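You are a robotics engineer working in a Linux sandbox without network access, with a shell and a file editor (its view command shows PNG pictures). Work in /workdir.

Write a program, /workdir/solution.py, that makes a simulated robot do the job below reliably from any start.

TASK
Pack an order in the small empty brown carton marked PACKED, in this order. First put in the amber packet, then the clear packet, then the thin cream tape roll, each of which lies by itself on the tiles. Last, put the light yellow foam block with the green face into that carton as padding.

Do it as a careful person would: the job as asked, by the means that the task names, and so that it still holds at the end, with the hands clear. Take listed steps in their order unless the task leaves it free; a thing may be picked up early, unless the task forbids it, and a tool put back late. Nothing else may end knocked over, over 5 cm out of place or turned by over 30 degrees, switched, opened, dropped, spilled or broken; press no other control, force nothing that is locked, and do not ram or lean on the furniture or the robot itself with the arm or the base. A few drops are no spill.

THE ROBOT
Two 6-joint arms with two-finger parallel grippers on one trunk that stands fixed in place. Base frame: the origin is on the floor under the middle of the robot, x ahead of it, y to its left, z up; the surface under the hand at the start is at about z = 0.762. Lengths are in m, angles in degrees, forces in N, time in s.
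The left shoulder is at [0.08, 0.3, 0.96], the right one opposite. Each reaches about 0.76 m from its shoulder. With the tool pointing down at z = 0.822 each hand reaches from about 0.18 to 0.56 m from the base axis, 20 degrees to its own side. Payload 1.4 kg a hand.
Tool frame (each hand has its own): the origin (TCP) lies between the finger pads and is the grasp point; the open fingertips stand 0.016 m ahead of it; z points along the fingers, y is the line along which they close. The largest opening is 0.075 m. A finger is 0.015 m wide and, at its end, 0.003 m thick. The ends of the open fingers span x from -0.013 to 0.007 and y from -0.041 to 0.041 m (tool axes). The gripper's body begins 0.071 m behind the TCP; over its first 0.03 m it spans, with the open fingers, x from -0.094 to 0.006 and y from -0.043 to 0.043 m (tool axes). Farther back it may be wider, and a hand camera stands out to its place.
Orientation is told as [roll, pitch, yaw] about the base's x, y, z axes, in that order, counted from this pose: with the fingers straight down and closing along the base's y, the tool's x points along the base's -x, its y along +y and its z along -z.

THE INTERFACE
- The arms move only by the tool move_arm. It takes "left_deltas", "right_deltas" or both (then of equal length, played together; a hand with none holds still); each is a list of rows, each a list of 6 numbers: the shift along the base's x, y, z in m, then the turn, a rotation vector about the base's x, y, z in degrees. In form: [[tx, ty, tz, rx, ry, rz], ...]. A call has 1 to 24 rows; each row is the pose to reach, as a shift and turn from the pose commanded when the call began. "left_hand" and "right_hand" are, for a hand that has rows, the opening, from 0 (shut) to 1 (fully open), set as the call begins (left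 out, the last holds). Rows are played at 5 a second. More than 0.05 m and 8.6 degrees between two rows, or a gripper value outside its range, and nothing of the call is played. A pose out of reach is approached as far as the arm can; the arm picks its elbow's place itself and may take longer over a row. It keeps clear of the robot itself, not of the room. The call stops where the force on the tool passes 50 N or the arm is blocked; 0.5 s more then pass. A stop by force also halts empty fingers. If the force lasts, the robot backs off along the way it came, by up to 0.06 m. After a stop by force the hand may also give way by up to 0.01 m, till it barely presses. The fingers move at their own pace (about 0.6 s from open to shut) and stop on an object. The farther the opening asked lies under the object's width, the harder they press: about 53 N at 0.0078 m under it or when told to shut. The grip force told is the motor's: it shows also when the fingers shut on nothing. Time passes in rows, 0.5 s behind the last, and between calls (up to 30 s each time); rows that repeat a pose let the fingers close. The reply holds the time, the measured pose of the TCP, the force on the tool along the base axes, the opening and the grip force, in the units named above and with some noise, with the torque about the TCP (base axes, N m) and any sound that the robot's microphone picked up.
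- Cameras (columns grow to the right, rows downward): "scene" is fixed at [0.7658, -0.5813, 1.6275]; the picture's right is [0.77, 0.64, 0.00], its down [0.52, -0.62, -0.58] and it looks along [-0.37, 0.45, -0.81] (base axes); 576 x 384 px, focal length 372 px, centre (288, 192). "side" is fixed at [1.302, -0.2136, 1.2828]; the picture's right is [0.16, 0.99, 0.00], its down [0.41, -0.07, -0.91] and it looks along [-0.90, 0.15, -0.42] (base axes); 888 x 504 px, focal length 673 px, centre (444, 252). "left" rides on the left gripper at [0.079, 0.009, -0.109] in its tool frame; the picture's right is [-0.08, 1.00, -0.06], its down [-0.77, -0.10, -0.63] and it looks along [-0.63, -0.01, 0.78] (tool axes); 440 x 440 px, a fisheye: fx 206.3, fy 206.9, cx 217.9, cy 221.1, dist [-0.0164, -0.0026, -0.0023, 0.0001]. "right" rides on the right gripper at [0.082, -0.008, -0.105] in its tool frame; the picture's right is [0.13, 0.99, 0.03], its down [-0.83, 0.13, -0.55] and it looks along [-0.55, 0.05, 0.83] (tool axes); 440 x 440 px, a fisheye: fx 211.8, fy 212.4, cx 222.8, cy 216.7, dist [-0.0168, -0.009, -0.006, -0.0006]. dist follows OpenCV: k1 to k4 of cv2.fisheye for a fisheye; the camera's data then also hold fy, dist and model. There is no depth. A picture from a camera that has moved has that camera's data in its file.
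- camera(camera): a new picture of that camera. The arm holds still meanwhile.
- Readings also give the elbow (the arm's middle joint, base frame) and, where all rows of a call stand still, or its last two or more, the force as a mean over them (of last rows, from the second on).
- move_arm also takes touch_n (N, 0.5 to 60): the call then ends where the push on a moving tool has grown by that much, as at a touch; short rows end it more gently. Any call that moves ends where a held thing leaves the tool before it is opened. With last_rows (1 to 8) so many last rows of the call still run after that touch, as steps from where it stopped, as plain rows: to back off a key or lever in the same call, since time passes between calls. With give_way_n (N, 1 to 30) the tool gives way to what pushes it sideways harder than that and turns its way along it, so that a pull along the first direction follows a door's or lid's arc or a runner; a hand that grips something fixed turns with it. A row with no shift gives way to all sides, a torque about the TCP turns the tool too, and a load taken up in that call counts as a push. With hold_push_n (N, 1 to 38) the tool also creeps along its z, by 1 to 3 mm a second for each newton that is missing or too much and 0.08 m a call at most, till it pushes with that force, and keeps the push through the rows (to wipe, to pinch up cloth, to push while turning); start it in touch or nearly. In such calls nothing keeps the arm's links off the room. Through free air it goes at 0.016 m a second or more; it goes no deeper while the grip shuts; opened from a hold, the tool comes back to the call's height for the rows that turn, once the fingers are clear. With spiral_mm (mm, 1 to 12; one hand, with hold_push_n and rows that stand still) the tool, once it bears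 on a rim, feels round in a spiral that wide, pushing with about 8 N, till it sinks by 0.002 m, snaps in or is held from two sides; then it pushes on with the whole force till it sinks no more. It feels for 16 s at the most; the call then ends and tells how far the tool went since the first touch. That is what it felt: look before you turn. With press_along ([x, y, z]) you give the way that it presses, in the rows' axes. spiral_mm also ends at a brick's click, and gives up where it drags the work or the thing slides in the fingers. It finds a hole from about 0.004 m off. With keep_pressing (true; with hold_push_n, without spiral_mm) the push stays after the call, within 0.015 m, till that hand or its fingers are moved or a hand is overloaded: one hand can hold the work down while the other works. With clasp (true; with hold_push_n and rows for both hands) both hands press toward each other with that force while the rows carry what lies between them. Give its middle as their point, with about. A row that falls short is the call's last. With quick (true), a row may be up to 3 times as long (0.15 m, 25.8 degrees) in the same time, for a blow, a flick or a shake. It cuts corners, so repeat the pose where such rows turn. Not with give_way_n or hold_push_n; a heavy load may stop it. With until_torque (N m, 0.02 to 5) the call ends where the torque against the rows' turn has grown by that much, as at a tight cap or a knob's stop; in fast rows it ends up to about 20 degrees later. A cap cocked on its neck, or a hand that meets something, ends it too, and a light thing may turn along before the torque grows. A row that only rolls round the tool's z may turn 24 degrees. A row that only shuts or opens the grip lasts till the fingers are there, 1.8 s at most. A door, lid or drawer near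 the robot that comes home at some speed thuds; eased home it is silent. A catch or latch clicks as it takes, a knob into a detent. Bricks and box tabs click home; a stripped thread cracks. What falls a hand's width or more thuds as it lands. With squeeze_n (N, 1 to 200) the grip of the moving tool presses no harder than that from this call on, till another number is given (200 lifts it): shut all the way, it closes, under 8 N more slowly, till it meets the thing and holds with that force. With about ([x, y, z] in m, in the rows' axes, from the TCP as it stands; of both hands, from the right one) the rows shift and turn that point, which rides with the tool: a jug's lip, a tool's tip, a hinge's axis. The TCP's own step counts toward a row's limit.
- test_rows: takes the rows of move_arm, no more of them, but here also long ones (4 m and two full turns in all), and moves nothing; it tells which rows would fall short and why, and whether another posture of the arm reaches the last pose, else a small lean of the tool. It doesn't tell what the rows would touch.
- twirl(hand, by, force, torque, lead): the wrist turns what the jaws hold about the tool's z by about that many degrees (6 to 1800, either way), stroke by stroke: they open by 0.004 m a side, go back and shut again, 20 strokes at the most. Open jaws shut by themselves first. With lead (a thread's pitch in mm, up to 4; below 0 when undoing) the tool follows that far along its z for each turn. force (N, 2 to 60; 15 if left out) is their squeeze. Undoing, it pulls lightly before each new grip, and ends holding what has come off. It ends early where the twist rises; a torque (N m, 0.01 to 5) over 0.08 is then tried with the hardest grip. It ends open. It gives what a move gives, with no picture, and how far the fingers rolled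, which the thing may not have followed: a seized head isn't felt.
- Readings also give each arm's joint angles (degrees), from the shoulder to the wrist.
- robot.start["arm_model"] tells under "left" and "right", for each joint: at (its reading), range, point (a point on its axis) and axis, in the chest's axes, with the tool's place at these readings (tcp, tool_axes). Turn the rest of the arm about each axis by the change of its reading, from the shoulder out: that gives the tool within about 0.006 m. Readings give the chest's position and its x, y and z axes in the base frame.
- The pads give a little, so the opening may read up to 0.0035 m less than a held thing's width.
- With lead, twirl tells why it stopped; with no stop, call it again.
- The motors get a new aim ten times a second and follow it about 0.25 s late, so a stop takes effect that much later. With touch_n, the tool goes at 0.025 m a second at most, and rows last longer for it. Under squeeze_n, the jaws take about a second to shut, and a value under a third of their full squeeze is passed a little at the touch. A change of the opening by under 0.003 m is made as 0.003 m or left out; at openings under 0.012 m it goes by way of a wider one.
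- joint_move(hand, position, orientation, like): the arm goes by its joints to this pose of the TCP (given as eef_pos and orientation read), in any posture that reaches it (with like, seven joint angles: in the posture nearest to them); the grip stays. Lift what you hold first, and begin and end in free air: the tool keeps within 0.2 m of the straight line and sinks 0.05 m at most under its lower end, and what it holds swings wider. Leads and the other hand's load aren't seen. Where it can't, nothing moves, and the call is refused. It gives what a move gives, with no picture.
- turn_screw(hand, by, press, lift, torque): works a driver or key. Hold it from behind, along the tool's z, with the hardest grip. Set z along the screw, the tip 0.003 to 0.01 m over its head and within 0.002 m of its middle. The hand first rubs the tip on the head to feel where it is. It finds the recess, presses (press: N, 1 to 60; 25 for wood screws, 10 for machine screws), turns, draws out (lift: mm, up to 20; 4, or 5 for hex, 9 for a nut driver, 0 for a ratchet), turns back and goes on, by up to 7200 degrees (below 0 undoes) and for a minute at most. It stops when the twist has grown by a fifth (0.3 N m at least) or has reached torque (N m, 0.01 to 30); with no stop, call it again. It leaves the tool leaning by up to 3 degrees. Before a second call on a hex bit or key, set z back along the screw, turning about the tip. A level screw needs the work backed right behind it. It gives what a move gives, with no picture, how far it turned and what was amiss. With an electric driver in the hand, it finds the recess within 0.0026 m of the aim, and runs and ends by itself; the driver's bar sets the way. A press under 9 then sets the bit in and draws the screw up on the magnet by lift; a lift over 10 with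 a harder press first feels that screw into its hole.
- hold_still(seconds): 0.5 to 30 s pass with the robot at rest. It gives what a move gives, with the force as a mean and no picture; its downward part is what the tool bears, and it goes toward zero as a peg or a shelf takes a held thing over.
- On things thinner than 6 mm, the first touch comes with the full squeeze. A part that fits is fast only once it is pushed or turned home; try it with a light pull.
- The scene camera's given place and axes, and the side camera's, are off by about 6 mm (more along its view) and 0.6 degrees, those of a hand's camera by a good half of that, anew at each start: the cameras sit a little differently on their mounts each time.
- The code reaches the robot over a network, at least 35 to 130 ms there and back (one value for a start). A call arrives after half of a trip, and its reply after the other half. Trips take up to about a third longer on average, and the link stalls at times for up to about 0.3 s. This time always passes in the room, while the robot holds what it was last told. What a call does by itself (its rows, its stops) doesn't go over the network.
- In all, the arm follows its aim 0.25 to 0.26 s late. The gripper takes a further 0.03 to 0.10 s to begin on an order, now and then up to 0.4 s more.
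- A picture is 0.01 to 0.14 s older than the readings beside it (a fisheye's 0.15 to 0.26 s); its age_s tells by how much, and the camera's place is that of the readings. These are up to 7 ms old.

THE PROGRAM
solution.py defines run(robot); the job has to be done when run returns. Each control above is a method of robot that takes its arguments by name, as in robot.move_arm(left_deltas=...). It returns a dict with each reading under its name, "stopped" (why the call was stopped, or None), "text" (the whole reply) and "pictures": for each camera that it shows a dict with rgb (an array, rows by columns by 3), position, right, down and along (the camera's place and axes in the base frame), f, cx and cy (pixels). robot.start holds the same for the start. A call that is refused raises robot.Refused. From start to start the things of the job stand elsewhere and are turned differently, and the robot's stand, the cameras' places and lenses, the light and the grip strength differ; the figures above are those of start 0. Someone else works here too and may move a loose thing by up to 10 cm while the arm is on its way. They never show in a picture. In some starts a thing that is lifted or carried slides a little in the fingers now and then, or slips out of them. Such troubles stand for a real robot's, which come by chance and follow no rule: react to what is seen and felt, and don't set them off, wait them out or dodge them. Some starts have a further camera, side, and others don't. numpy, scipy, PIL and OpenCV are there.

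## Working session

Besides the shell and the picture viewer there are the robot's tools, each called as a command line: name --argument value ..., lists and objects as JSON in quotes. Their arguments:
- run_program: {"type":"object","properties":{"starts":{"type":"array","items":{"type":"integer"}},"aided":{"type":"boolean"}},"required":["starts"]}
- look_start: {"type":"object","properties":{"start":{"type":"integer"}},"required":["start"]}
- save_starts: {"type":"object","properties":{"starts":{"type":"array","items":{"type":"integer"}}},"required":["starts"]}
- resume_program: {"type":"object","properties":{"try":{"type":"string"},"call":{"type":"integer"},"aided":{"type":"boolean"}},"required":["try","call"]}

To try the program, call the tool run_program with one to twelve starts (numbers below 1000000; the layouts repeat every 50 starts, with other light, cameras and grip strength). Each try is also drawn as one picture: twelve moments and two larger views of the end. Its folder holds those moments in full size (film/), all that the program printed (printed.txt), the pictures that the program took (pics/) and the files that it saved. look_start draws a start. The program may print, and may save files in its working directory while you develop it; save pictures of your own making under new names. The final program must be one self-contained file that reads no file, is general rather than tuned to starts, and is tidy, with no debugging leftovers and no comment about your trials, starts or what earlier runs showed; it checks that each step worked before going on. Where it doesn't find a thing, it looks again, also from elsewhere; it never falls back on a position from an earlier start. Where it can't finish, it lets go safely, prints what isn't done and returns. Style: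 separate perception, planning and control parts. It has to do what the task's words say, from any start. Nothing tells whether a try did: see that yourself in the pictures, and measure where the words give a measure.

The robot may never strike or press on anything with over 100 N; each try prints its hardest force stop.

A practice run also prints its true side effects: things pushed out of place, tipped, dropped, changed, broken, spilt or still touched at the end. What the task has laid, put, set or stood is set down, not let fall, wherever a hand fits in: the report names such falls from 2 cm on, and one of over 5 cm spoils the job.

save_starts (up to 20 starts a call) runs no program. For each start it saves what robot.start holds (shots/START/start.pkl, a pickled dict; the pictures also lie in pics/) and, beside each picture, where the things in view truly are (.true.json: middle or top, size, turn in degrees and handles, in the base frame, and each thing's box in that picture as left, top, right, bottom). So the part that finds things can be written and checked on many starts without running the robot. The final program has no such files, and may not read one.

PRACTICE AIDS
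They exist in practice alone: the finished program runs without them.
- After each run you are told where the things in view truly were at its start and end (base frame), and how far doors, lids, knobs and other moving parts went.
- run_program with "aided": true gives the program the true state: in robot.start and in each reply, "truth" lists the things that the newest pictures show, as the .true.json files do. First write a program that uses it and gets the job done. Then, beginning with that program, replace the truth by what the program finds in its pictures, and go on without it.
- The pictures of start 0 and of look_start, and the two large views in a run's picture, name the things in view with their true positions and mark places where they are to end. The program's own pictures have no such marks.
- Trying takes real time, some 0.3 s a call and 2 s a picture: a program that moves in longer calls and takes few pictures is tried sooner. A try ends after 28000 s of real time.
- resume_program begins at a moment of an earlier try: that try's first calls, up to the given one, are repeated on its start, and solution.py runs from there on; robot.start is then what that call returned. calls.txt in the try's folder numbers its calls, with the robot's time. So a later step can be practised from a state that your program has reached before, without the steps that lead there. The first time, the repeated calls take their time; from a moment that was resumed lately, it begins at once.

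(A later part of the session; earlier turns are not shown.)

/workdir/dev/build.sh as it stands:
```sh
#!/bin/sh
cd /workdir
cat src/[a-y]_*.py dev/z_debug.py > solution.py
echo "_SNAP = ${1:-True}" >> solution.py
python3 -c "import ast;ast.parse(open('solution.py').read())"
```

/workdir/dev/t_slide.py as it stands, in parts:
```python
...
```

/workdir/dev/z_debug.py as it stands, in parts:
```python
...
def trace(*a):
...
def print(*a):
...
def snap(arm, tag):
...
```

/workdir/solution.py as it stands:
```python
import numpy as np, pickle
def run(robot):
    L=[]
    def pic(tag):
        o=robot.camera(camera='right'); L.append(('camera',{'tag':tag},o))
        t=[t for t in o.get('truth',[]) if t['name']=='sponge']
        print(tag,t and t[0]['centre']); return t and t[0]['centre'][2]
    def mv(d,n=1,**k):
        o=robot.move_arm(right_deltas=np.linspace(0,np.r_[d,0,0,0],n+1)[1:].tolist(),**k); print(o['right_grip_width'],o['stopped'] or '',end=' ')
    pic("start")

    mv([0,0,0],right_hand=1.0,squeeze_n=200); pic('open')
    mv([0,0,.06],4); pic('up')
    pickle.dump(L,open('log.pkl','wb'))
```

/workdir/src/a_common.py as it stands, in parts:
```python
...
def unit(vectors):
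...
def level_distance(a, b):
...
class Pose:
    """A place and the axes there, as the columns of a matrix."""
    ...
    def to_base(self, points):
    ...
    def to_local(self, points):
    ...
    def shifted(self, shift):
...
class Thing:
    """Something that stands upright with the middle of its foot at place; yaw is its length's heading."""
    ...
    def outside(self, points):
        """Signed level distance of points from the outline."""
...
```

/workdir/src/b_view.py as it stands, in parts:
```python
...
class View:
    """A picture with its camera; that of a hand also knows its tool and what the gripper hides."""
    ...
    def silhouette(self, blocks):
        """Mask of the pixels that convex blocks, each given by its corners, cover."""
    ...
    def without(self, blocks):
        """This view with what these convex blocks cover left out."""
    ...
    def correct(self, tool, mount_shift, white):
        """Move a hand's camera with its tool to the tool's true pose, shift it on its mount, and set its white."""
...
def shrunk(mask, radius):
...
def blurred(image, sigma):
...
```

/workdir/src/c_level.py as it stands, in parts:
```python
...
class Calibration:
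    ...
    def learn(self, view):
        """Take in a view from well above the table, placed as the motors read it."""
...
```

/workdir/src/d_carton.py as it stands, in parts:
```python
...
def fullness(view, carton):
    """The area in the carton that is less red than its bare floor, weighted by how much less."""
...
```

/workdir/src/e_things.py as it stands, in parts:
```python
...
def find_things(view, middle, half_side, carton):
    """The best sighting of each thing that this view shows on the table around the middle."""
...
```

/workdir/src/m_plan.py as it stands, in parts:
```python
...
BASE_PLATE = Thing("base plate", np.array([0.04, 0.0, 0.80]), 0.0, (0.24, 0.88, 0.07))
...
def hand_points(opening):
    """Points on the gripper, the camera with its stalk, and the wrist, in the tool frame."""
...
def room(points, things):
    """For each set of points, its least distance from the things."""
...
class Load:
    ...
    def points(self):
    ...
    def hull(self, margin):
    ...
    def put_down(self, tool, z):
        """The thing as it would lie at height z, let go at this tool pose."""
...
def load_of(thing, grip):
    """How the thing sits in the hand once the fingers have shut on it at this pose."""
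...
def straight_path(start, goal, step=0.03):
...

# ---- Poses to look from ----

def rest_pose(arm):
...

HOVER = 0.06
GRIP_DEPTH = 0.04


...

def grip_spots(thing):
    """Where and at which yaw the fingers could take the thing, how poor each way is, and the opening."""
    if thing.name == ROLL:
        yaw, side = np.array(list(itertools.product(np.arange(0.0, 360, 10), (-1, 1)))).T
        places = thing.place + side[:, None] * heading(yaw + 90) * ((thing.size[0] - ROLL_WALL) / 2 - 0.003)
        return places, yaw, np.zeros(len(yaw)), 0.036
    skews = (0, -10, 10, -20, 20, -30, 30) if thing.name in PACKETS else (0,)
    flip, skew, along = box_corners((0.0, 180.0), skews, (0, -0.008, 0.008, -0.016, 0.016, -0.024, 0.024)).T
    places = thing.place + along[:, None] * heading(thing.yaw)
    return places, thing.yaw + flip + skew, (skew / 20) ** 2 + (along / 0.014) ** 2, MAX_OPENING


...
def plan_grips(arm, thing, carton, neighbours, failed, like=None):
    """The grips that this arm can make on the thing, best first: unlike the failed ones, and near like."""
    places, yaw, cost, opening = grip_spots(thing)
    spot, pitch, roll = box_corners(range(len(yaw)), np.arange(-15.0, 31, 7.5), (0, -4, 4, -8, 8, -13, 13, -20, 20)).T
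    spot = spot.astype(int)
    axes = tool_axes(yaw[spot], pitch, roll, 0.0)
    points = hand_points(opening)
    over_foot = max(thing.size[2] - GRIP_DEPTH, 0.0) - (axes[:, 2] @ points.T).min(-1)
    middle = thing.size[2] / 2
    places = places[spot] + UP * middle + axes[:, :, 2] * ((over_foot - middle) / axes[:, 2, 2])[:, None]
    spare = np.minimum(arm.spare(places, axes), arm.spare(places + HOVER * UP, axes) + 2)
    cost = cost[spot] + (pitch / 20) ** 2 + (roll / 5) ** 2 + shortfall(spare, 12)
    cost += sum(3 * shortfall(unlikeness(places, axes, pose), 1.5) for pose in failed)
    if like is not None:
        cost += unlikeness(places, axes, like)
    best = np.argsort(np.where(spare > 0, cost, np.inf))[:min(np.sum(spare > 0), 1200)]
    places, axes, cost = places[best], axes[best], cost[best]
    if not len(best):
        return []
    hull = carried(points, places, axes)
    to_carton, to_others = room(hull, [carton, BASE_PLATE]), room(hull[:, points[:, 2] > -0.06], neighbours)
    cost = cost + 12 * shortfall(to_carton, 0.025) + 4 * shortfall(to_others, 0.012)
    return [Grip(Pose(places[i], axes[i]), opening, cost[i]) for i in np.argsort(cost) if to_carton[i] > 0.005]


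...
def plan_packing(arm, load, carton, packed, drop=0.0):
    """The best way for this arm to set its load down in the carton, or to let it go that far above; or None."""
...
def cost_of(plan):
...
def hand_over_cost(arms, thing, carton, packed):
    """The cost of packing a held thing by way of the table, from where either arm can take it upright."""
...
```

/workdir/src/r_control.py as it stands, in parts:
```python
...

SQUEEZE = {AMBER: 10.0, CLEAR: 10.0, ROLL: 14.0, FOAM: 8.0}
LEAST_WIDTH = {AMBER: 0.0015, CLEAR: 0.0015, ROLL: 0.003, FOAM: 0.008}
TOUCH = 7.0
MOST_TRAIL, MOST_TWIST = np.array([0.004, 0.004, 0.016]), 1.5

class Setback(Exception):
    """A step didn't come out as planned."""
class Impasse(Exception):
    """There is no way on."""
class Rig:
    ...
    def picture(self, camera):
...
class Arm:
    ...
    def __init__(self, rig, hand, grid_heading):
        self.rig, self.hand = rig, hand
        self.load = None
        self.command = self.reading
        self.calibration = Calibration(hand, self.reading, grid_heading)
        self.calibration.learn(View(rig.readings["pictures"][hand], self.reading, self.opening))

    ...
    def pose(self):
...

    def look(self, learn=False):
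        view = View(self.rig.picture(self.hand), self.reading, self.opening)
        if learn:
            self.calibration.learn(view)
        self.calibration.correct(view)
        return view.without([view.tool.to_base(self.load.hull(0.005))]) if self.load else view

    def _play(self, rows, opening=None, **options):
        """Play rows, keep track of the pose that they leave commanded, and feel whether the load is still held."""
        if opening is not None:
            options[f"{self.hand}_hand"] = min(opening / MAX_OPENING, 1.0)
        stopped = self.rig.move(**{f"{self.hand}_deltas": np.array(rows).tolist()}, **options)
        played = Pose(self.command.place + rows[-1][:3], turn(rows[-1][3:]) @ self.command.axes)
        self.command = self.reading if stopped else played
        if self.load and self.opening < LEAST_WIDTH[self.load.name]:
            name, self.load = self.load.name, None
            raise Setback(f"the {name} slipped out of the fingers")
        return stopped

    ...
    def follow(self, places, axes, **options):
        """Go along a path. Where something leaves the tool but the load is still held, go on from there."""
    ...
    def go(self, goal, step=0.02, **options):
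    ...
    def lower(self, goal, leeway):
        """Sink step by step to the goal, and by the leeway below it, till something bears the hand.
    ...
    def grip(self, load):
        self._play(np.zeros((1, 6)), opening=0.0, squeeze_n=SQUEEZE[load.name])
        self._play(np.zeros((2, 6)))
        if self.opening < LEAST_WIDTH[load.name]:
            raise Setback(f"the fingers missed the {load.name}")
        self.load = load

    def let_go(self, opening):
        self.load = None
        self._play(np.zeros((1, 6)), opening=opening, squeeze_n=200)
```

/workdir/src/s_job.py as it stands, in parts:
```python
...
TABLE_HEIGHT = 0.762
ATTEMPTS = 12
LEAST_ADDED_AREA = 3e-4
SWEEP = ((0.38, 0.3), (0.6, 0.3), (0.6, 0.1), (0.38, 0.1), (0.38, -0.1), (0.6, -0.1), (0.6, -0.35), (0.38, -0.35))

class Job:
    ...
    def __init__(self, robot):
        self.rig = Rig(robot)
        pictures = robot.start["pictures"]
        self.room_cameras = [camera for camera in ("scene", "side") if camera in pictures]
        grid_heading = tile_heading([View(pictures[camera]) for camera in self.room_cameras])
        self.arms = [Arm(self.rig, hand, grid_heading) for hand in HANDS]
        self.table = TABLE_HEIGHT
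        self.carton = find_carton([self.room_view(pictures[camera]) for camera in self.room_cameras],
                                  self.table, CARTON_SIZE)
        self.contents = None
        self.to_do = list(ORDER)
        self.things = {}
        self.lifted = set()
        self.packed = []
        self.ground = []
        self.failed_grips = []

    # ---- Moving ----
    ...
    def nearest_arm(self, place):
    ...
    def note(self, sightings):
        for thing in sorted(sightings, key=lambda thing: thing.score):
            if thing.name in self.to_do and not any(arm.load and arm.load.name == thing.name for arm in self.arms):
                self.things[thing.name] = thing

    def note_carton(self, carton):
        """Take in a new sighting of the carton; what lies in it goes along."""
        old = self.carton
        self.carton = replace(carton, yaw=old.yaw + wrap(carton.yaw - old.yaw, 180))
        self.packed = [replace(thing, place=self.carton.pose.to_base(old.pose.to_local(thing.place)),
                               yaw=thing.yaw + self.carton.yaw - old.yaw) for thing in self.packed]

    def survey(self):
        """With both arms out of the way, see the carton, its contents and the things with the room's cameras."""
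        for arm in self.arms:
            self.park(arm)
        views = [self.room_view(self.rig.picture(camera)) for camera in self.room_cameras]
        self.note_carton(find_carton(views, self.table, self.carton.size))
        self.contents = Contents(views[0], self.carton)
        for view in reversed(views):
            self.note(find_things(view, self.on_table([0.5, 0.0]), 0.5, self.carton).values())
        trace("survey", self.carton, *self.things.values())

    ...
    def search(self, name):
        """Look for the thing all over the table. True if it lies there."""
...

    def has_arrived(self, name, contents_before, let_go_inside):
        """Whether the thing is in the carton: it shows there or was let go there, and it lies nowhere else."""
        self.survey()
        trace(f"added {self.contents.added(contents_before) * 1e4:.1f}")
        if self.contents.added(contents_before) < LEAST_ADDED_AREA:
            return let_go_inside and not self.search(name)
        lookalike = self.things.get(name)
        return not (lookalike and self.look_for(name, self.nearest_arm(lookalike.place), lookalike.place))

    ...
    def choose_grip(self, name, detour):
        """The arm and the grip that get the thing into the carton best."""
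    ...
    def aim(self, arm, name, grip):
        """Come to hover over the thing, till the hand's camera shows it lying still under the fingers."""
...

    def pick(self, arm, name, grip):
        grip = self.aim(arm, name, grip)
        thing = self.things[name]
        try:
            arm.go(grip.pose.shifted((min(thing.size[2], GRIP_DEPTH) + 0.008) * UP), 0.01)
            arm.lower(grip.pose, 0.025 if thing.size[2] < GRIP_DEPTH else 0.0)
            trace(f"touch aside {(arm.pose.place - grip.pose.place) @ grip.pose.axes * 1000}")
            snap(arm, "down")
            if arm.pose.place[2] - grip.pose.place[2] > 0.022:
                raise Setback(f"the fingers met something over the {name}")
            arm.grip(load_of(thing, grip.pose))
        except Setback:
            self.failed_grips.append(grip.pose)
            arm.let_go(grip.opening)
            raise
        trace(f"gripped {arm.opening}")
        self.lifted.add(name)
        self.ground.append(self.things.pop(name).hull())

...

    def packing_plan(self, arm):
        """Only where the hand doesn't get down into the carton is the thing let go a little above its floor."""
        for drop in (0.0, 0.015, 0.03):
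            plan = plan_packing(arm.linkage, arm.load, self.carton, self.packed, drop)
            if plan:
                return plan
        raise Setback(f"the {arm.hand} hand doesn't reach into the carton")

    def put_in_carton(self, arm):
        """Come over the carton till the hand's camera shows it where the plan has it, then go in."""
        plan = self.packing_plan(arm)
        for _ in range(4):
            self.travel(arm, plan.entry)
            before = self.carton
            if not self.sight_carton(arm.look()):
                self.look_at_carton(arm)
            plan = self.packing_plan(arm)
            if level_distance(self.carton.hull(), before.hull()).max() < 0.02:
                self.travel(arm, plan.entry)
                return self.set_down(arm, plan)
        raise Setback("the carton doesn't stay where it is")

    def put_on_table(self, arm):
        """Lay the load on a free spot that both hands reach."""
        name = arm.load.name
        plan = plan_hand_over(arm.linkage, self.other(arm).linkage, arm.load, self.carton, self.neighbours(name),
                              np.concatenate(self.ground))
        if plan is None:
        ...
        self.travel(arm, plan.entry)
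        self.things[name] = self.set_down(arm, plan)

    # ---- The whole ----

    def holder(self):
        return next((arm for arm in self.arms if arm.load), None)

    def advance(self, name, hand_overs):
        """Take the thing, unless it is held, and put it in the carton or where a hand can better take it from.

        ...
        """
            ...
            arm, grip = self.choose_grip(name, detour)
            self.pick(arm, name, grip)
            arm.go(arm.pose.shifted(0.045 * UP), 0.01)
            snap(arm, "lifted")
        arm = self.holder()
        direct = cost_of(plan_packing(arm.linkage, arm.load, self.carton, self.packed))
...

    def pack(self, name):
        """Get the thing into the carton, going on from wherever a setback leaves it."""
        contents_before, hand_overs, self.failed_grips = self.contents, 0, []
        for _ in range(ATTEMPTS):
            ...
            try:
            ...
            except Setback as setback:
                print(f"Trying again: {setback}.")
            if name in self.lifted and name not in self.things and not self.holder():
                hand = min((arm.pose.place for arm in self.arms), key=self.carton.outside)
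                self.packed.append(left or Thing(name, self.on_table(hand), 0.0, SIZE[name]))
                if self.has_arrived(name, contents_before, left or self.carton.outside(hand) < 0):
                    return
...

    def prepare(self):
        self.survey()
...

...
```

```bash
cd /workdir && python3 - <<'E'
def sub(p,a,b,n=1):
    s=open(p).read(); assert s.count(a)>=1,(p,a); assert n==0 or s.count(a)==n,(p,a,s.count(a)); open(p,'w').write(s.replace(a,b))
# perception
p='src/e_things.py'
s=open(p).read()
s+='''def steadiness(before, after, block):
    """How much of what shows in a block of the tool frame came along when the hand moved sideways: 0 to 1."""
    area = before.silhouette([before.tool.to_base(block)]) & shrunk(before.usable, 10)
    one, other = (np.gradient(blurred(view.colour, 2.0), axis=1)[area] for view in (before, after))
    return 2 * np.sum(one * other) / (np.sum(one ** 2 + other ** 2 + 0.005 ** 2) + 1e-9)


'''
open(p,'w').write(s)
# planning
p='src/m_plan.py'
sub(p,'''HOVER = 0.06
GRIP_DEPTH = 0.04
''','''HOVER = 0.06
''')
sub(p,'''def grip_spots(thing):''','''def grip_depth(thing):
    """How far below the thing's top the fingertips go: those that reach under soft foam get caught in it."""
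    return min(0.7 * thing.size[2], 0.04) if thing.name == FOAM else thing.size[2]


def grip_spots(thing):''')
sub(p,"max(thing.size[2] - GRIP_DEPTH, 0.0) - (axes","thing.size[2] - grip_depth(thing) - (axes")
sub(p,'''# ---- Poses to look from ----
''','''def sidestep(pose, points, things):
    """The pose moved a little up and to that side of the hand where the points have more room."""
    places = pose.place + 0.015 * UP + np.outer((-0.022, 0.022), unit(pose.axes[:, 1] * (1, 1, 0)))
    return Pose(places[room(places[:, None] + points @ pose.axes.T, things).argmax()], pose.axes)


# ---- Poses to look from ----
''')
# control
p='src/r_control.py'
sub(p,"FOAM: 8.0}","FOAM: 7.0}")
sub(p,'''        self.load = None
        self.command = self.reading
''','''        self.load, self.feels_load = None, False
        self.command = self.reading
''')
sub(p,'''    def look(self, learn=False):
        view = View(self.rig.picture(self.hand), self.reading, self.opening)
        if learn:
            self.calibration.learn(view)
        self.calibration.correct(view)
        return view.without([view.tool.to_base(self.load.hull(0.005))]) if self.load else view
''','''    def _view(self, learn=False):
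        view = View(self.rig.picture(self.hand), self.reading, self.opening)
        if learn:
            self.calibration.learn(view)
        self.calibration.correct(view)
        return view

    def look(self, learn=False):
        """What the hand's camera shows past the load."""
        view = self._view(learn)
        return view.without([view.tool.to_base(self.load.hull(0.005))]) if self.load else view

    def sees_load(self, aside):
        """Move aside, and tell whether the load came along."""
        before = self._view()
        self.go(aside, 0.01)
        trace(f"steadiness {steadiness(before, self._view(), self.load.hull(0.01)):.2f} felt {self.feels_load}")
        return steadiness(before, self._view(), self.load.hull(0.01)) > LEAST_STEADINESS
''')
sub(p,'''        if self.load and self.opening < LEAST_WIDTH[self.load.name]:
            name, self.load = self.load.name, None
            raise Setback(f"the {name} slipped out of the fingers")
''','''        if self.feels_load and self.opening < LEAST_WIDTH[self.load.name]:
            self.feels_load = False
            raise Setback(f"the {self.load.name} slipped")
''')
sub(p,'''        self.load = load

    def let_go(self, opening):
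        self.load = None
        self._play(np.zeros((1, 6)), opening=opening, squeeze_n=200)
''','''        self.load, self.feels_load = load, True

    def let_go(self, opening):
        """Take the hand's weight off the fingertips, and open."""
        self.feels_load = False
        self.go(self.pose.shifted(0.008 * UP))
        self._play(np.zeros((1, 6)), opening=opening, squeeze_n=200)

    def wipe_fingers(self):
        """Shut and open the fingers, so that what clings to them comes off."""
        self._play(np.zeros((1, 6)), opening=0.0, squeeze_n=10)
        trace(f"wiped {self.opening}")
        self._play(np.zeros((1, 6)), opening=self.load.release, squeeze_n=200)
''')
sub(p,"TOUCH = 7.0\n","LEAST_STEADINESS = 0.45\nTOUCH = 7.0\n")
# job
p='src/s_job.py'
sub(p,"LEAST_ADDED_AREA = 3e-4","LEAST_FILL = 0.8e-4")
sub(p,"self.contents = None","self.fullness = 0.0")
sub(p,"self.contents = Contents(views[0], self.carton)","self.fullness = fullness(views[0], self.carton)")
sub(p,"def has_arrived(self, name, contents_before, let_go_inside):","def has_arrived(self, name, fullness_before, let_go_inside):")
sub(p,'''        trace(f"added {self.contents.added(contents_before) * 1e4:.1f}")
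        if self.contents.added(contents_before) < LEAST_ADDED_AREA:''','''        trace(f"added {(self.fullness - fullness_before) * 1e4:.1f}")
        if self.fullness < fullness_before + LEAST_FILL:''')
s=open(p).read()
a=s.index("    def pick(self"); b=s.index("    def packing_plan")
s=s[:a]+'''    def touch_down(self, arm, thing, grip):
        """Bring the open fingers down round the thing, and see that it hasn't been moved meanwhile."""
        depth = grip_depth(thing)
        arm.go(grip.pose.shifted((depth + 0.008) * UP), 0.01)
        arm.lower(grip.pose, 0.0 if depth < thing.size[2] else 0.025)
        trace(f"touch aside {(arm.pose.place - grip.pose.place) @ grip.pose.axes * 1000}")
        now = find_things(arm.look(), thing.place, 0.18, self.carton).get(thing.name, thing)
        trace("down", now, now is thing)
        if level_distance(now.place, thing.place) > 0.022:
            self.things[thing.name] = now
            raise Setback(f"the {thing.name} isn't where it was")
        if arm.pose.place[2] - grip.pose.place[2] > (0.022 if thing.name != FOAM else 0.012):
            raise Setback(f"the fingers met something over the {thing.name}")

    def pick(self, arm, name, grip):
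        grip = self.aim(arm, name, grip)
        thing = self.things[name]
        try:
            self.touch_down(arm, thing, grip)
            arm.grip(load_of(thing, grip.pose))
        except Setback:
            self.failed_grips.append(grip.pose)
            arm.let_go(grip.opening)
            arm.go(grip.pose.shifted(HOVER * UP))
            raise
        trace(f"gripped {arm.opening}")
        self.lifted.add(name)
        self.ground.append(self.things.pop(name).hull())
        arm.go(arm.pose.shifted(LIFT * UP), 0.01)
        snap(arm, "lifted")

    def check_hands(self):
        """A load that the fingers no longer feel is gone, unless the camera shows it hanging from them."""
        for arm in self.arms:
            if arm.load and not arm.feels_load:
                if not arm.sees_load(sidestep(arm.pose, arm.points(), [self.carton, BASE_PLATE])):
                    arm.load = None

    # ---- Setting it down ----

    def set_down(self, arm, plan):
        """From the plan's entry, lower the load till it rests, let go and come back. Gives the thing as it lies."""
        load = arm.load
        trace(f"set_down cost {plan.cost:.1f} lean {np.degrees(np.arccos(-plan.pose.axes[2, 2])):.0f} gap {room(plan.pose.to_base(hand_points(load.release))[None], [self.carton])[0] * 1000:.0f} leeway {plan.leeway * 1000:.0f}")
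        places, axes = straight_path(plan.pose, plan.entry, 0.01)
        try:
            arm.follow(*straight_path(plan.entry, plan.pose.shifted(0.006 * UP), 0.012))
            arm.lower(plan.pose, plan.leeway)
            trace(f"placed {(arm.pose.place - plan.pose.place) * 1000} width {arm.opening}")
            snap(arm, "placed")
            thing = load.put_down(arm.pose, max(plan.rest + arm.pose.place[2] - plan.pose.place[2], self.table))
            low = places[:, 2] < arm.pose.place[2] + LIFT + 0.01
            arm.let_go(load.release)
            arm.follow(places[low], axes[low])
            arm.wipe_fingers()
        finally:
            arm.go(plan.entry, 0.012)
        snap(arm, "left")
        self.check_hands()
        if arm.load:
            raise Setback(f"the {load.name} clings to the fingers")
        return thing

'''+s[b:]
open(p,'w').write(s)
sub(p,'''            self.pick(arm, name, grip)
            arm.go(arm.pose.shifted(0.045 * UP), 0.01)
            snap(arm, "lifted")
''','''            self.pick(arm, name, grip)
''')
sub(p,"ATTEMPTS = 12\n","ATTEMPTS = 12\nLIFT = 0.045\n")
sub(p,"contents_before, hand_overs, self.failed_grips = self.contents, 0, []","fullness_before, hand_overs, self.failed_grips = self.fullness, 0, []")
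sub(p,"self.has_arrived(name, contents_before,","self.has_arrived(name, fullness_before,")
sub(p,'''                print(f"Trying again: {setback}.")
''','''                print(f"Trying again: {setback}.")
                self.check_hands()
''')
E
grep -n "GRIP_DEPTH\|Contents\|contents" src/*.py
```

```text
src/s_job.py:77:        """With both arms out of the way, see the carton, its contents and the things with the room's cameras."""
```

```bash
cd /workdir && cat > dev/ed.py <<'E'
def sub(p,a,b,n=1):
    p='/workdir/src/'+p; s=open(p).read(); assert s.count(a)>=1,(p,a); assert n==0 or s.count(a)==n,(p,a,s.count(a)); open(p,'w').write(s.replace(a,b))
def between(p,a,b,new):
    p='/workdir/src/'+p; s=open(p).read(); i=s.index(a); j=s.index(b,i); open(p,'w').write(s[:i]+new+s[j:])
E
python3 - <<'E'
import sys; sys.path.insert(0,'dev')
from ed import *
sub('r_control.py','''        trace(f"steadiness {steadiness(before, self._view(), self.load.hull(0.01)):.2f} felt {self.feels_load}")
        return steadiness(before, self._view(), self.load.hull(0.01)) > LEAST_STEADINESS
''','''        after = self._view()
        trace(f"steadiness {steadiness(before, after, self.load.hull(0.01)):.2f} felt {self.feels_load}")
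        return steadiness(before, after, self.load.hull(0.01)) > LEAST_STEADINESS
''')
p='s_job.py'
sub(p,'''        self.lifted = set()
        self.packed = []
        self.ground = []
        self.failed_grips = []
''','''        self.released = {}
        self.ground = []
        self.failed_grips = []
        self.hand_overs = 0

    @property
    def packed(self):
        return [thing for thing in self.released.values() if thing.name not in self.to_do]

    @property
    def holder(self):
        return next((arm for arm in self.arms if arm.load), None)
''')
sub(p,'''        self.packed = [replace(thing, place=self.carton.pose.to_base(old.pose.to_local(thing.place)),
                               yaw=thing.yaw + self.carton.yaw - old.yaw) for thing in self.packed]
''','''        for name, thing in self.released.items():
            self.released[name] = replace(thing, place=self.carton.pose.to_base(old.pose.to_local(thing.place)),
                                          yaw=thing.yaw + self.carton.yaw - old.yaw)
''')
sub(p,"def has_arrived(self, name, fullness_before, let_go_inside):","def has_arrived(self, name, fullness_before):")
sub(p,"return let_go_inside and not self.search(name)","return self.carton.outside(self.released[name].place) < 0.05 and not self.search(name)")
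sub(p,"        self.lifted.add(name)\n","")
sub(p,'''        snap(arm, "lifted")
''','''        snap(arm, "lifted")
        trace(_SNAP and arm.sees_load(sidestep(arm.pose, arm.points(), [self.carton, BASE_PLATE])))
''')
between(p,"    def check_hands","    # ---- Setting it down",'''    def check_load(self):
        """A load that the fingers no longer feel is gone, unless the camera shows it hanging from them."""
        arm = self.holder
        if arm and not arm.feels_load:
            self.released.setdefault(arm.load.name, arm.load.put_down(arm.pose, self.table))
            if not arm.sees_load(sidestep(arm.pose, arm.points(), [self.carton, BASE_PLATE])):
                arm.load = None

''')
sub(p,'''        self.check_hands()
        if arm.load:
            raise Setback(f"the {load.name} clings to the fingers")
        return thing
''','''        self.check_load()
        if arm.load:
            raise Setback(f"the {load.name} clings to the fingers")
''')
sub(p,'''            thing = load.put_down(arm.pose, max(plan.rest + arm.pose.place[2] - plan.pose.place[2], self.table))
''','''            rest = max(plan.rest + arm.pose.place[2] - plan.pose.place[2], self.table)
            self.released[load.name] = load.put_down(arm.pose, rest)
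''')
sub(p," let go and come back. Gives the thing as it lies."," let go and come back.")
sub(p,"        self.ground.append(self.things.pop(name).hull())\n","        self.released.pop(name, None)\n        self.ground.append(self.things.pop(name).hull())\n")
sub(p,"        self.things[name] = self.set_down(arm, plan)\n","        self.set_down(arm, plan)\n        self.things[name] = self.released[name]\n        self.hand_overs += 1\n")
between(p,"    def holder(self):\n        return next((arm for arm in self.arms if arm.load), None)\n\n    def advance","    def prepare",'''    def advance(self, name):
        """Take the thing, unless it is held, and put it in the carton or where a hand can better take it from."""
        if not self.holder and name not in self.things:
            self.survey()
            if not self.search(name):
                raise Impasse(f"the {name} is nowhere to be seen")
        flat = Thing(name, np.zeros(3), 0.0, SIZE[name])
        detour = hand_over_cost([arm.linkage for arm in self.arms], flat, self.carton, self.packed)
        detour += 8 * self.hand_overs
        if not self.holder:
            self.pick(name, *self.choose_grip(name, detour))
        arm = self.holder
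        direct = cost_of(plan_packing(arm.linkage, arm.load, self.carton, self.packed))
        trace(f"direct {direct:.1f} detour {detour:.1f}")
        if direct <= detour or (self.hand_overs and arm is self.nearest_arm(self.carton.place)):
            self.put_in_carton(arm)
        else:
            self.put_on_table(arm)

    def pack(self, name):
        """Get the thing into the carton, going on from wherever a setback leaves it."""
        fullness_before, self.hand_overs, self.failed_grips = self.fullness, 0, []
        for _ in range(ATTEMPTS):
            try:
                self.check_load()
                if name in self.released and name not in self.things and not self.holder:
                    if self.has_arrived(name, fullness_before):
                        return
                self.advance(name)
            except Setback as setback:
                print(f"Trying again: {setback}.")
        raise Impasse(f"the {name} couldn't be got into the carton")

''')
sub(p,"def pick(self, arm, name, grip):","def pick(self, name, arm, grip):")
sub(p,"ATTEMPTS = 12","ATTEMPTS = 16")
sub(p,"not any(arm.load and arm.load.name == thing.name for arm in self.arms)","not (self.holder and self.holder.load.name == thing.name)")
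sub('m_plan.py',"skews = (0, -10, 10, -20, 20, -30, 30) if","skews = (0, -10, 10, -20, 20, -30, 30, -50, 50, -70, 70, 90) if")
sub('m_plan.py',"(skew / 20) ** 2 + (along / 0.014) ** 2, MAX_OPENING","np.minimum((skew / 20) ** 2, 9) + (along / 0.014) ** 2, MAX_OPENING")
E
grep -n "holder()\|check_hands\|self.lifted" src/*.py; dev/build.sh True
```

```text
(no output)
```

run_program --starts '[10,7,8,9,11,12,13,14]' --aided true

```text
start 10: the program ran to its end; ended at 378 s after 238 calls; force stops 0; side effects: none; picture: runs/015_start10/film.png
truly, at the start (base frame, m): amber tab packet middle [0.537, 0.089, 0.764], turned -103.0 degrees; dispatch carton middle [0.57, -0.259, 0.806], turned -90.0 degrees; clear tab packet middle [0.363, 0.063, 0.764], turned -95.0 degrees; spare tape roll middle [0.342, -0.089, 0.763], turned -114.0 degrees; sponge middle [0.269, -0.257, 0.772]; white counting dish middle [0.343, -0.532, 0.771], turned -83.0 degrees; kitchen scale middle [0.589, -0.535, 0.765], turned -79.0 degrees; kitchen scale tare button middle [0.52, -0.607, 0.775], slid to -0.0 (shut 0.0, open 0.002)
truly, at the end (base frame, m): amber tab packet middle [0.549, -0.254, 0.764]; dispatch carton middle [0.571, -0.253, 0.806], turned -90.0 degrees; clear tab packet middle [0.55, -0.295, 0.767]; spare tape roll middle [0.557, -0.281, 0.775], turned -138.0 degrees; sponge middle [0.57, -0.271, 0.796], turned 89.0 degrees; white counting dish middle [0.343, -0.532, 0.771], turned -83.0 degrees; kitchen scale middle [0.589, -0.535, 0.765], turned -79.0 degrees
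truly, parts that move: kitchen scale tare button slides from 0 (shut) to 2 (open) mm: -0 at the start, -0 to -0 on the way, -0 at the end; carton flap turns from 0 (shut) to 80 (open) degrees: -0.1 at the start, -0.1 to -0.1 on the way, -0.1 at the end; right goods cupboard door turns from 0 (shut) to 100 (open) degrees: 9.1 at the start, 9.1 to 9.1 on the way, 9.1 at the end
The amber packet is in the carton.
The clear packet is in the carton.
The tape roll is in the carton.
The foam block is in the carton.

start 7: the program ran to its end; ended at 365 s after 234 calls; force stops 0; side effects: none; picture: runs/015_start7/film.png
truly, at the start (base frame, m): amber tab packet middle [0.572, 0.124, 0.768], turned -89.0 degrees; dispatch carton middle [0.593, -0.128, 0.809], turned 132.0 degrees; clear tab packet middle [0.396, 0.111, 0.768], turned -95.0 degrees; spare tape roll middle [0.351, -0.064, 0.766], turned -116.0 degrees; sponge middle [0.32, -0.315, 0.775]; white counting dish middle [0.283, -0.501, 0.775], turned -153.0 degrees; kitchen scale middle [0.52, -0.536, 0.769], turned -42.0 degrees; kitchen scale tare button middle [0.505, -0.643, 0.779], slid to -0.0 (shut 0.0, open 0.002)
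truly, at the end (base frame, m): amber tab packet middle [0.591, -0.131, 0.768]; dispatch carton middle [0.593, -0.128, 0.809], turned 132.0 degrees; clear tab packet middle [0.6, -0.151, 0.774]; spare tape roll middle [0.586, -0.133, 0.783], turned -93.0 degrees; sponge middle [0.583, -0.145, 0.806]; white counting dish middle [0.283, -0.501, 0.775], turned -153.0 degrees; kitchen scale middle [0.52, -0.536, 0.769], turned -42.0 degrees
truly, parts that move: kitchen scale tare button slides from 0 (shut) to 2 (open) mm: -0 at the start, -0 to -0 on the way, -0 at the end; carton flap turns from 0 (shut) to 80 (open) degrees: -0.1 at the start, -0.1 to -0.1 on the way, -0.1 at the end; yellow magnet release bar slides from 0 (shut) to 32 (open) mm: -0 at the start, -0 to -0 on the way, -0 at the end; right goods cupboard door turns from 0 (shut) to 100 (open) degrees: 0 at the start, 0 to 0 on the way, 0 at the end
The amber packet is in the carton.
Trying again: the clear packet isn't where it was.
The clear packet is in the carton.
The tape roll is in the carton.
The foam block is in the carton.

start 8: the program ran to its end; ended at 319 s after 197 calls; force stops 0; side effects: none; picture: runs/015_start8/film.png
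truly, at the start (base frame, m): amber tab packet middle [0.59, 0.145, 0.777], turned -82.0 degrees; dispatch carton middle [0.605, -0.084, 0.818], turned 82.0 degrees; clear tab packet middle [0.413, 0.12, 0.777], turned -78.0 degrees; spare tape roll middle [0.378, -0.065, 0.775], turned -96.0 degrees; sponge middle [0.35, -0.164, 0.784]; white counting dish middle [0.289, -0.477, 0.784], turned -49.0 degrees; kitchen scale middle [0.62, -0.534, 0.777], turned -77.0 degrees; kitchen scale tare button middle [0.549, -0.607, 0.787], slid to -0.0 (shut 0.0, open 0.002); yellow magnet release bar middle [0.626, -0.681, 0.86], slid to -0.0 (shut 0.0, open 0.032); hand magnet middle [0.626, -0.681, 0.846], turned -56.0 degrees
truly, at the end (base frame, m): amber tab packet middle [0.621, -0.123, 0.777]; dispatch carton middle [0.606, -0.087, 0.818], turned 82.0 degrees; clear tab packet middle [0.615, -0.107, 0.784]; spare tape roll middle [0.573, -0.141, 0.787], turned -101.0 degrees; sponge middle [0.582, -0.129, 0.813], turned 169.0 degrees; white counting dish middle [0.289, -0.477, 0.784], turned -49.0 degrees; kitchen scale tare button middle [0.549, -0.607, 0.787], slid to -0.0 (shut 0.0, open 0.002); kitchen scale middle [0.62, -0.534, 0.777], turned -77.0 degrees; yellow magnet release bar middle [0.626, -0.681, 0.86], slid to -0.0 (shut 0.0, open 0.032)
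truly, parts that move: kitchen scale tare button slides from 0 (shut) to 2 (open) mm: -0 at the start, -0 to -0 on the way, -0 at the end; yellow magnet release bar slides from 0 (shut) to 32 (open) mm: -0 at the start, -0 to -0 on the way, -0 at the end; carton flap turns from 0 (shut) to 80 (open) degrees: -0.1 at the start, -0.1 to -0.1 on the way, -0.1 at the end; right goods cupboard door turns from 0 (shut) to 100 (open) degrees: 0 at the start, 0 to 0 on the way, 0 at the end
Trying again: the amber packet clings to the fingers.
The amber packet is in the carton.
The clear packet is in the carton.
The tape roll is in the carton.
The foam block is in the carton.

start 9: the program ran to its end; ended at 368 s after 228 calls; force stops 0; side effects: none; picture: runs/015_start9/film.png
truly, at the start (base frame, m): amber tab packet middle [0.554, 0.131, 0.777], turned -81.0 degrees; dispatch carton middle [0.612, -0.148, 0.819], turned 144.0 degrees; clear tab packet middle [0.396, 0.115, 0.777], turned -90.0 degrees; spare tape roll middle [0.359, -0.054, 0.776], turned -97.0 degrees; sponge middle [0.374, -0.353, 0.785]; kitchen scale tare button middle [0.48, -0.442, 0.788], slid to -0.0 (shut 0.0, open 0.002); white counting dish middle [0.391, -0.511, 0.785], turned -59.0 degrees; kitchen scale middle [0.578, -0.477, 0.778], turned -140.0 degrees
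truly, at the end (base frame, m): amber tab packet middle [0.552, -0.207, 0.777]; dispatch carton middle [0.549, -0.184, 0.819], turned 144.0 degrees; spare tape roll middle [0.57, -0.21, 0.79], turned -108.0 degrees; sponge middle [0.551, -0.202, 0.811], turned -47.0 degrees; white counting dish middle [0.391, -0.511, 0.785], turned -59.0 degrees; kitchen scale tare button middle [0.48, -0.442, 0.788], slid to -0.0 (shut 0.0, open 0.002); kitchen scale middle [0.578, -0.477, 0.778], turned -140.0 degrees
truly, parts that move: kitchen scale tare button slides from 0 (shut) to 2 (open) mm: -0 at the start, -0 to -0 on the way, -0 at the end; carton flap turns from 0 (shut) to 80 (open) degrees: -0.1 at the start, -0.1 to -0.1 on the way, -0.1 at the end; right goods cupboard door turns from 0 (shut) to 100 (open) degrees: 0 at the start, 0 to 0 on the way, 0 at the end; top right drawer slides from 0 (shut) to 380 (open) mm: 0 at the start, 0 to 0 on the way, 0 at the end
The amber packet is in the carton.
The clear packet is in the carton.
The tape roll is in the carton.
The foam block is in the carton.

start 11: the program ran to its end; ended at 311 s after 195 calls; force stops 0; side effects: none; picture: runs/015_start11/film.png
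truly, at the start (base frame, m): amber tab packet middle [0.566, 0.201, 0.775], turned -78.0 degrees; dispatch carton middle [0.661, -0.008, 0.816], turned 100.0 degrees; clear tab packet middle [0.415, 0.18, 0.775], turned -88.0 degrees; spare tape roll middle [0.386, -0.013, 0.773], turned -83.0 degrees; sponge middle [0.455, -0.259, 0.783]; white counting dish middle [0.419, -0.437, 0.782], turned -102.0 degrees; kitchen scale tare button middle [0.562, -0.469, 0.786], slid to -0.0 (shut 0.0, open 0.002); kitchen scale middle [0.652, -0.436, 0.776], turned -102.0 degrees; yellow magnet release bar middle [0.704, -0.598, 0.863], slid to -0.0 (shut 0.0, open 0.032); hand magnet middle [0.704, -0.598, 0.847], turned -36.0 degrees
truly, at the end (base frame, m): amber tab packet middle [0.643, -0.015, 0.777]; dispatch carton middle [0.661, -0.008, 0.816], turned 100.0 degrees; clear tab packet middle [0.658, 0.017, 0.78]; spare tape roll middle [0.629, 0.043, 0.787], turned -109.0 degrees; sponge middle [0.649, 0.023, 0.817], turned -158.0 degrees; white counting dish middle [0.419, -0.437, 0.782], turned -102.0 degrees; kitchen scale tare button middle [0.562, -0.469, 0.786], slid to -0.0 (shut 0.0, open 0.002); kitchen scale middle [0.652, -0.436, 0.776], turned -102.0 degrees
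truly, parts that move: kitchen scale tare button slides from 0 (shut) to 2 (open) mm: -0 at the start, -0 to -0 on the way, -0 at the end; yellow magnet release bar slides from 0 (shut) to 32 (open) mm: -0 at the start, -0 to -0 on the way, -0 at the end; carton flap turns from 0 (shut) to 80 (open) degrees: -0.1 at the start, -0.1 to -0.1 on the way, -0.1 at the end
The amber packet is in the carton.
The clear packet is in the carton.
The tape roll is in the carton.
The foam block is in the carton.

start 12: the program ran to its end; ended at 316 s after 197 calls; force stops 0; side effects: none; picture: runs/015_start12/film.png
truly, at the start (base frame, m): amber tab packet middle [0.512, 0.205, 0.778], turned -94.0 degrees; dispatch carton middle [0.615, -0.05, 0.819], turned 158.0 degrees; clear tab packet middle [0.365, 0.169, 0.778], turned -94.0 degrees; spare tape roll middle [0.332, 0.017, 0.776], turned -93.0 degrees; sponge middle [0.389, -0.212, 0.786]; white counting dish middle [0.337, -0.397, 0.785], turned -52.0 degrees; kitchen scale tare button middle [0.459, -0.451, 0.79], slid to -0.0 (shut 0.0, open 0.002); kitchen scale middle [0.559, -0.476, 0.779], turned -136.0 degrees; carton flap middle [0.786, 0.224, 0.771], turned to -0.1 degrees (shut 0.0, open 80.0); top right drawer middle [0.416, -0.592, 0.558], slid to 0.0 (shut 0.0, open 0.38); yellow magnet release bar middle [0.7, -0.631, 0.862], slid to -0.0 (shut 0.0, open 0.032)
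truly, at the end (base frame, m): amber tab packet middle [0.57, 0.011, 0.779]; dispatch carton middle [0.615, -0.05, 0.819], turned 158.0 degrees; clear tab packet middle [0.564, -0.018, 0.782]; spare tape roll middle [0.557, -0.058, 0.788], turned -5.0 degrees; sponge middle [0.592, -0.079, 0.806], turned 63.0 degrees; white counting dish middle [0.337, -0.397, 0.785], turned -52.0 degrees; kitchen scale tare button middle [0.459, -0.451, 0.79], slid to -0.0 (shut 0.0, open 0.002); kitchen scale middle [0.559, -0.476, 0.779], turned -136.0 degrees
truly, parts that move: kitchen scale tare button slides from 0 (shut) to 2 (open) mm: -0 at the start, -0 to -0 on the way, -0 at the end; carton flap turns from 0 (shut) to 80 (open) degrees: -0.1 at the start, -0.1 to -0.1 on the way, -0.1 at the end; top right drawer slides from 0 (shut) to 380 (open) mm: 0 at the start, 0 to 0 on the way, 0 at the end; yellow magnet release bar slides from 0 (shut) to 32 (open) mm: -0 at the start, -0 to -0 on the way, -0 at the end
The amber packet is in the carton.
The clear packet is in the carton.
Trying again: the tape roll isn't where it was.
The tape roll is in the carton.
The foam block is in the carton.

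start 13: the program ran to its end; ended at 300 s after 196 calls; force stops 0; side effects: none; picture: runs/015_start13/film.png
truly, at the start (base frame, m): amber tab packet middle [0.562, 0.185, 0.76], turned -102.0 degrees; dispatch carton middle [0.612, -0.031, 0.801], turned -8.0 degrees; clear tab packet middle [0.388, 0.134, 0.76], turned -107.0 degrees; spare tape roll middle [0.376, -0.03, 0.758], turned -79.0 degrees; sponge middle [0.423, -0.312, 0.767]; white counting dish middle [0.321, -0.494, 0.767], turned -107.0 degrees; kitchen scale tare button middle [0.558, -0.483, 0.77], slid to -0.0 (shut 0.0, open 0.002); kitchen scale middle [0.622, -0.412, 0.76], turned -75.0 degrees
truly, at the end (base frame, m): amber tab packet middle [0.555, -0.03, 0.76]; dispatch carton middle [0.612, -0.031, 0.801], turned -8.0 degrees; clear tab packet middle [0.553, -0.034, 0.767]; spare tape roll middle [0.558, -0.053, 0.776], turned -147.0 degrees; sponge middle [0.568, -0.024, 0.802], turned 4.0 degrees; white counting dish middle [0.321, -0.494, 0.767], turned -107.0 degrees; kitchen scale tare button middle [0.558, -0.483, 0.77], slid to -0.0 (shut 0.0, open 0.002); kitchen scale middle [0.622, -0.412, 0.76], turned -75.0 degrees
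truly, parts that move: kitchen scale tare button slides from 0 (shut) to 2 (open) mm: -0 at the start, -0 to -0 on the way, -0 at the end; carton flap turns from 0 (shut) to 80 (open) degrees: -0.1 at the start, -0.1 to -0.1 on the way, -0.1 at the end; right goods cupboard door turns from 0 (shut) to 100 (open) degrees: 7 at the start, 7 to 7 on the way, 7 at the end; yellow magnet release bar slides from 0 (shut) to 32 (open) mm: -0 at the start, -0 to -0 on the way, -0 at the end; top right drawer slides from 0 (shut) to 380 (open) mm: 0 at the start, 0 to 0 on the way, 0 at the end
The amber packet is in the carton.
The clear packet is in the carton.
The tape roll is in the carton.
The foam block is in the carton.

start 14: the program ran to its end; ended at 329 s after 200 calls; force stops 0; side effects: amber tab packet was let fall 2 cm into its place; picture: runs/015_start14/film.png
truly, at the start (base frame, m): amber tab packet middle [0.622, 0.263, 0.77], turned -81.0 degrees; dispatch carton middle [0.684, -0.064, 0.811], turned -56.0 degrees; clear tab packet middle [0.482, 0.211, 0.77], turned -77.0 degrees; spare tape roll middle [0.45, 0.04, 0.768], turned -87.0 degrees; sponge middle [0.409, -0.199, 0.777]; white counting dish middle [0.434, -0.346, 0.777], turned -87.0 degrees; kitchen scale tare button middle [0.644, -0.407, 0.78], slid to -0.0 (shut 0.0, open 0.002); kitchen scale middle [0.722, -0.342, 0.77], turned -84.0 degrees; top right drawer middle [0.54, -0.555, 0.55], slid to 0.0 (shut 0.0, open 0.38)
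truly, at the end (base frame, m): amber tab packet middle [0.672, -0.021, 0.772]; dispatch carton middle [0.684, -0.064, 0.811], turned -56.0 degrees; clear tab packet middle [0.666, -0.035, 0.781]; spare tape roll middle [0.633, -0.029, 0.789], turned 1.0 degrees; sponge middle [0.654, -0.046, 0.818], turned -158.0 degrees; white counting dish middle [0.434, -0.346, 0.777], turned -87.0 degrees; kitchen scale tare button middle [0.644, -0.407, 0.78], slid to -0.0 (shut 0.0, open 0.002)
truly, parts that move: kitchen scale tare button slides from 0 (shut) to 2 (open) mm: -0 at the start, -0 to -0 on the way, -0 at the end; top right drawer slides from 0 (shut) to 380 (open) mm: 0 at the start, 0 to 0 on the way, 0 at the end; carton flap turns from 0 (shut) to 80 (open) degrees: -0.1 at the start, -0.1 to -0.1 on the way, -0.1 at the end; right goods cupboard door turns from 0 (shut) to 100 (open) degrees: 19.6 at the start, 19.6 to 19.6 on the way, 19.6 at the end
The amber packet is in the carton.
Trying again: the clear packet isn't where it was.
The clear packet is in the carton.
The tape roll is in the carton.
The foam block is in the carton.
```

```bash
cd /workdir; cat > dev/st.sh <<'E'
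#!/bin/sh
for d in "$@"; do echo "## $d $(grep -h cpu $d/out.txt)"; 
echo " steady held: $(grep -h 'felt True' $d/out.txt | awk '{print $4}' | xargs) | free: $(grep -h 'felt False' $d/out.txt | awk '{print $4}' | xargs) | wiped $(grep -h wiped $d/out.txt | awk '{print $4*1000}' | xargs) | added $(grep -h added $d/out.txt | awk '{print $4}' | xargs) | grip $(grep -h gripped $d/out.txt | awk '{print $4*1000}' | xargs)"; grep -h -e STOP -e TEXT -e Trace $d/out.txt | cut -c1-170; done
E
chmod +x dev/st.sh; dev/st.sh runs/015_*; python3 dev/t_slide.py $(ls runs | grep ^015) | sort -k2,2 -s | sed 's/015_start//'
```

```text
## runs/015_start10 [238 378] cpu 90
 steady held: 0.33 0.60 0.54 0.93 0.58 | free: -0.11 -0.04 0.13 0.10 0.00 | wiped 0 0 0 0 0 | added 1.3 7.6 3.3 34.2 | grip 4.1 4.8 4.1 8.1 55.9
## runs/015_start11 [195 311] cpu 47
 steady held: 0.45 0.71 0.81 0.94 | free: 0.39 0.06 0.08 0.21 | wiped 0 0 0 0 | added 1.9 4.6 2.2 34.4 | grip 4.8 4.6 10.6 52.8
## runs/015_start12 [197 316] cpu 68
 steady held: 0.68 0.73 0.64 0.91 | free: 0.04 0.25 -0.05 0.14 | wiped 0 0 0 2.5 | added 2.0 4.8 3.1 35.0 | grip 5 5 10.7 52.5
## runs/015_start13 [196 300] cpu 56
 steady held: 0.58 0.77 0.65 0.98 | free: 0.10 0.13 0.01 0.05 | wiped 0 0 0 0 | added 2.1 3.8 2.7 33.8 | grip 5.2 5.5 10.7 55.9
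## runs/015_start14 [200 329] cpu 52
 steady held: 0.59 0.53 0.80 0.84 | free: 0.15 0.17 -0.10 0.16 | wiped 0 0 0 0.7 | added 2.3 5.3 4.2 22.3 | grip 4.1 4.6 9.9 55
## runs/015_start7 [234 364] cpu 73
 steady held: 0.41 0.58 0.39 0.88 0.97 | free: 0.01 -0.06 0.11 0.05 -0.01 | wiped 0 0 0 0.7 0.3 | added 2.8 7.5 5.4 30.4 | grip 4.1 5.1 3.7 8.8 57.5
[7 16] TEXT right hand out of reach, approached as far as the arm can: row 13 (row 13: joint 4 at its end (1 is at the shoulder); short by 0.019 m and 2.0 degrees)
[9 19] TEXT right hand out of reach, approached as far as the arm can: row 1 (row 1: joint 4 at its end (1 is at the shoulder); short by 0.014 m and 1.0 degrees)
## runs/015_start8 [197 319] cpu 57
 steady held: 0.45 0.87 0.84 0.95 | free: 0.54 0.20 0.05 0.17 0.18 | wiped 0 0 0 0 | added 3.9 5.5 8.8 36.1 | grip 4.5 5 8 54
## runs/015_start9 [228 367] cpu 81
 steady held: 0.60 0.11 0.58 0.92 0.95 | free: 0.01 -0.05 0.13 0.09 0.05 | wiped 0.3 0 0.1 0 0 | added 2.3 3.9 2.8 30.7 | grip 3.9 4.6 4.5 10.3 55.9
[92 147] TEXT right hand out of reach, approached as far as the arm can: row 3 (row 3: joint 4 at its end (1 is at the shoulder); short by 0.004 m and 0.0 degrees)
10 amber lifted [ 0.1 26.8 19.6] placed [ 2.  28.5 16.1] z 7 (hand vs plan 0.3) left z 7
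10 amber lifted [ 1.2 -2.3 11.9] placed [-2.7 -2.1  9.2] z 11 (hand vs plan -5.0) left z 11
11 amber lifted [-6.2 -7.9 11.9] placed [ 1.2 -2.3  8.4] z 25 (hand vs plan 0.3) left z 12
12 amber lifted [ 2.3  1.9 13.5] placed [ 3.7  2.9 11.8] z 16 (hand vs plan 0.5) left z 12
13 amber lifted [-3.2 -1.4 11.2] placed [ 1.9  6.2 12.2] z 18 (hand vs plan -4.6) left z 12
14 amber lifted [ 1.4  2.7 20.4] placed [-0.1 -6.1 13.1] z 35 (hand vs plan -2.2) left z 12
7 amber lifted [ 1.  -2.4 14.6] placed [-0.3 -4.2 16.3] z 9 (hand vs plan 9.9) left z 7
7 amber lifted [-3.8  0.2  8.9] placed [ -4.7 -11.2   8. ] z 13 (hand vs plan 1.3) left z 12
8 amber lifted [-10.4   8.5  20.6] placed [-16.3  17.3  24.3] z 14 (hand vs plan -3.9) left z 12
9 amber lifted [ 5.9  4.2 14.8] placed [ 5.   3.3 12.6] z 8 (hand vs plan 1.9) left z 7
9 amber lifted [ 1.7  4.5 10.6] placed [0.6 1.3 7.4] z 11 (hand vs plan 0.0) left z 11
10 clear lifted [ 5.3  0.3 14.8] placed [ 2.5 -3.4  9.7] z 16 (hand vs plan -13.8) left z 16
11 clear lifted [ 7.8 -2.3 10.1] placed [1.2 1.7 8.6] z 28 (hand vs plan -4.0) left z 16
12 clear lifted [ 2.  -0.5 11.8] placed [ 3.  -0.3  8.8] z 15 (hand vs plan -18.8) left z 15
13 clear lifted [-4.  -1.3 13.7] placed [ 2.8  7.4 12.9] z 23 (hand vs plan -7.1) left z 23
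14 clear lifted [-1.3  2.4 15.1] placed [ 0.1 -1.8 15.4] z 34 (hand vs plan 1.1) left z 22
7 clear lifted [-2.6  3.1 13.9] placed [-1.4 -1.   5.1] z 21 (hand vs plan -6.5) left z 19
8 clear lifted [11.2  7.8 15.5] placed [-14.5  24.7  19.3] z 19 (hand vs plan -9.8) left z 20
9 clear lifted [ 9.5 -0.6 13. ] placed [10.5  0.7  9.1] z 21 (hand vs plan -6.4) left z 18
10 foam  lifted [1.4 1.7 5.1] placed [ 2.4  2.6 -1.9] z 36 (hand vs plan -14.7) left z 40
11 foam  lifted [7.6 6.7 4.9] placed [ 4.5  1.4 -0.8] z 55 (hand vs plan -21.5) left z 51
12 foam  lifted [ 3.5 -2.7  8. ] placed [ 6.  -2.7 -1.2] z 34 (hand vs plan -18.3) left z 37
13 foam  lifted [ 5.9 -2.8  3.6] placed [ 5.4  5.1 -3.6] z 46 (hand vs plan -18.3) left z 51
14 foam  lifted [-0.1  3.7  9.5] placed [3.8 4.3 5. ] z 57 (hand vs plan -16.9) left z 57
7 foam  lifted [0.7 0.4 0.1] placed [-3.7  1.1 -2.6] z 43 (hand vs plan -20.1) left z 47
8 foam  lifted [ 6.4 -1.9  3. ] placed [ 5.3 -4.6  3.7] z 42 (hand vs plan -8.9) left z 45
9 foam  lifted [ 4.2 -0.4  1.9] placed [4.  1.2 1. ] z 41 (hand vs plan -14.1) left z 42
10 tape  lifted [ -0.2 -39.3  11.8] placed [  0.3 -39.3  13.3] z 18 (hand vs plan -7.2) left z 20
11 tape  lifted [ 6.6 38.6 22.3] placed [ 7.9 41.  17.1] z 38 (hand vs plan -1.4) left z 24
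12 tape  lifted [-5.3 35.8 15.7] placed [ 3.9 40.9  9.9] z 18 (hand vs plan -19.2) left z 19
13 tape  lifted [-12.7 -42.4  10.7] placed [ -3.4 -38.    6.1] z 25 (hand vs plan -16.3) left z 27
14 tape  lifted [-8.2 43.  12.6] placed [-4.6 44.1  9. ] z 39 (hand vs plan -0.2) left z 29
7 tape  lifted [ -4.  -30.4   8.3] placed [-10.4 -39.5   9.6] z 24 (hand vs plan -17.0) left z 27
8 tape  lifted [ -3.1 -44.1  13.5] placed [ -3.3 -43.1  10.9] z 19 (hand vs plan -4.9) left z 21
9 tape  lifted [ -6.2 -41.1   9. ] placed [ -6.  -40.3   6.7] z 17 (hand vs plan -19.5) left z 21
```

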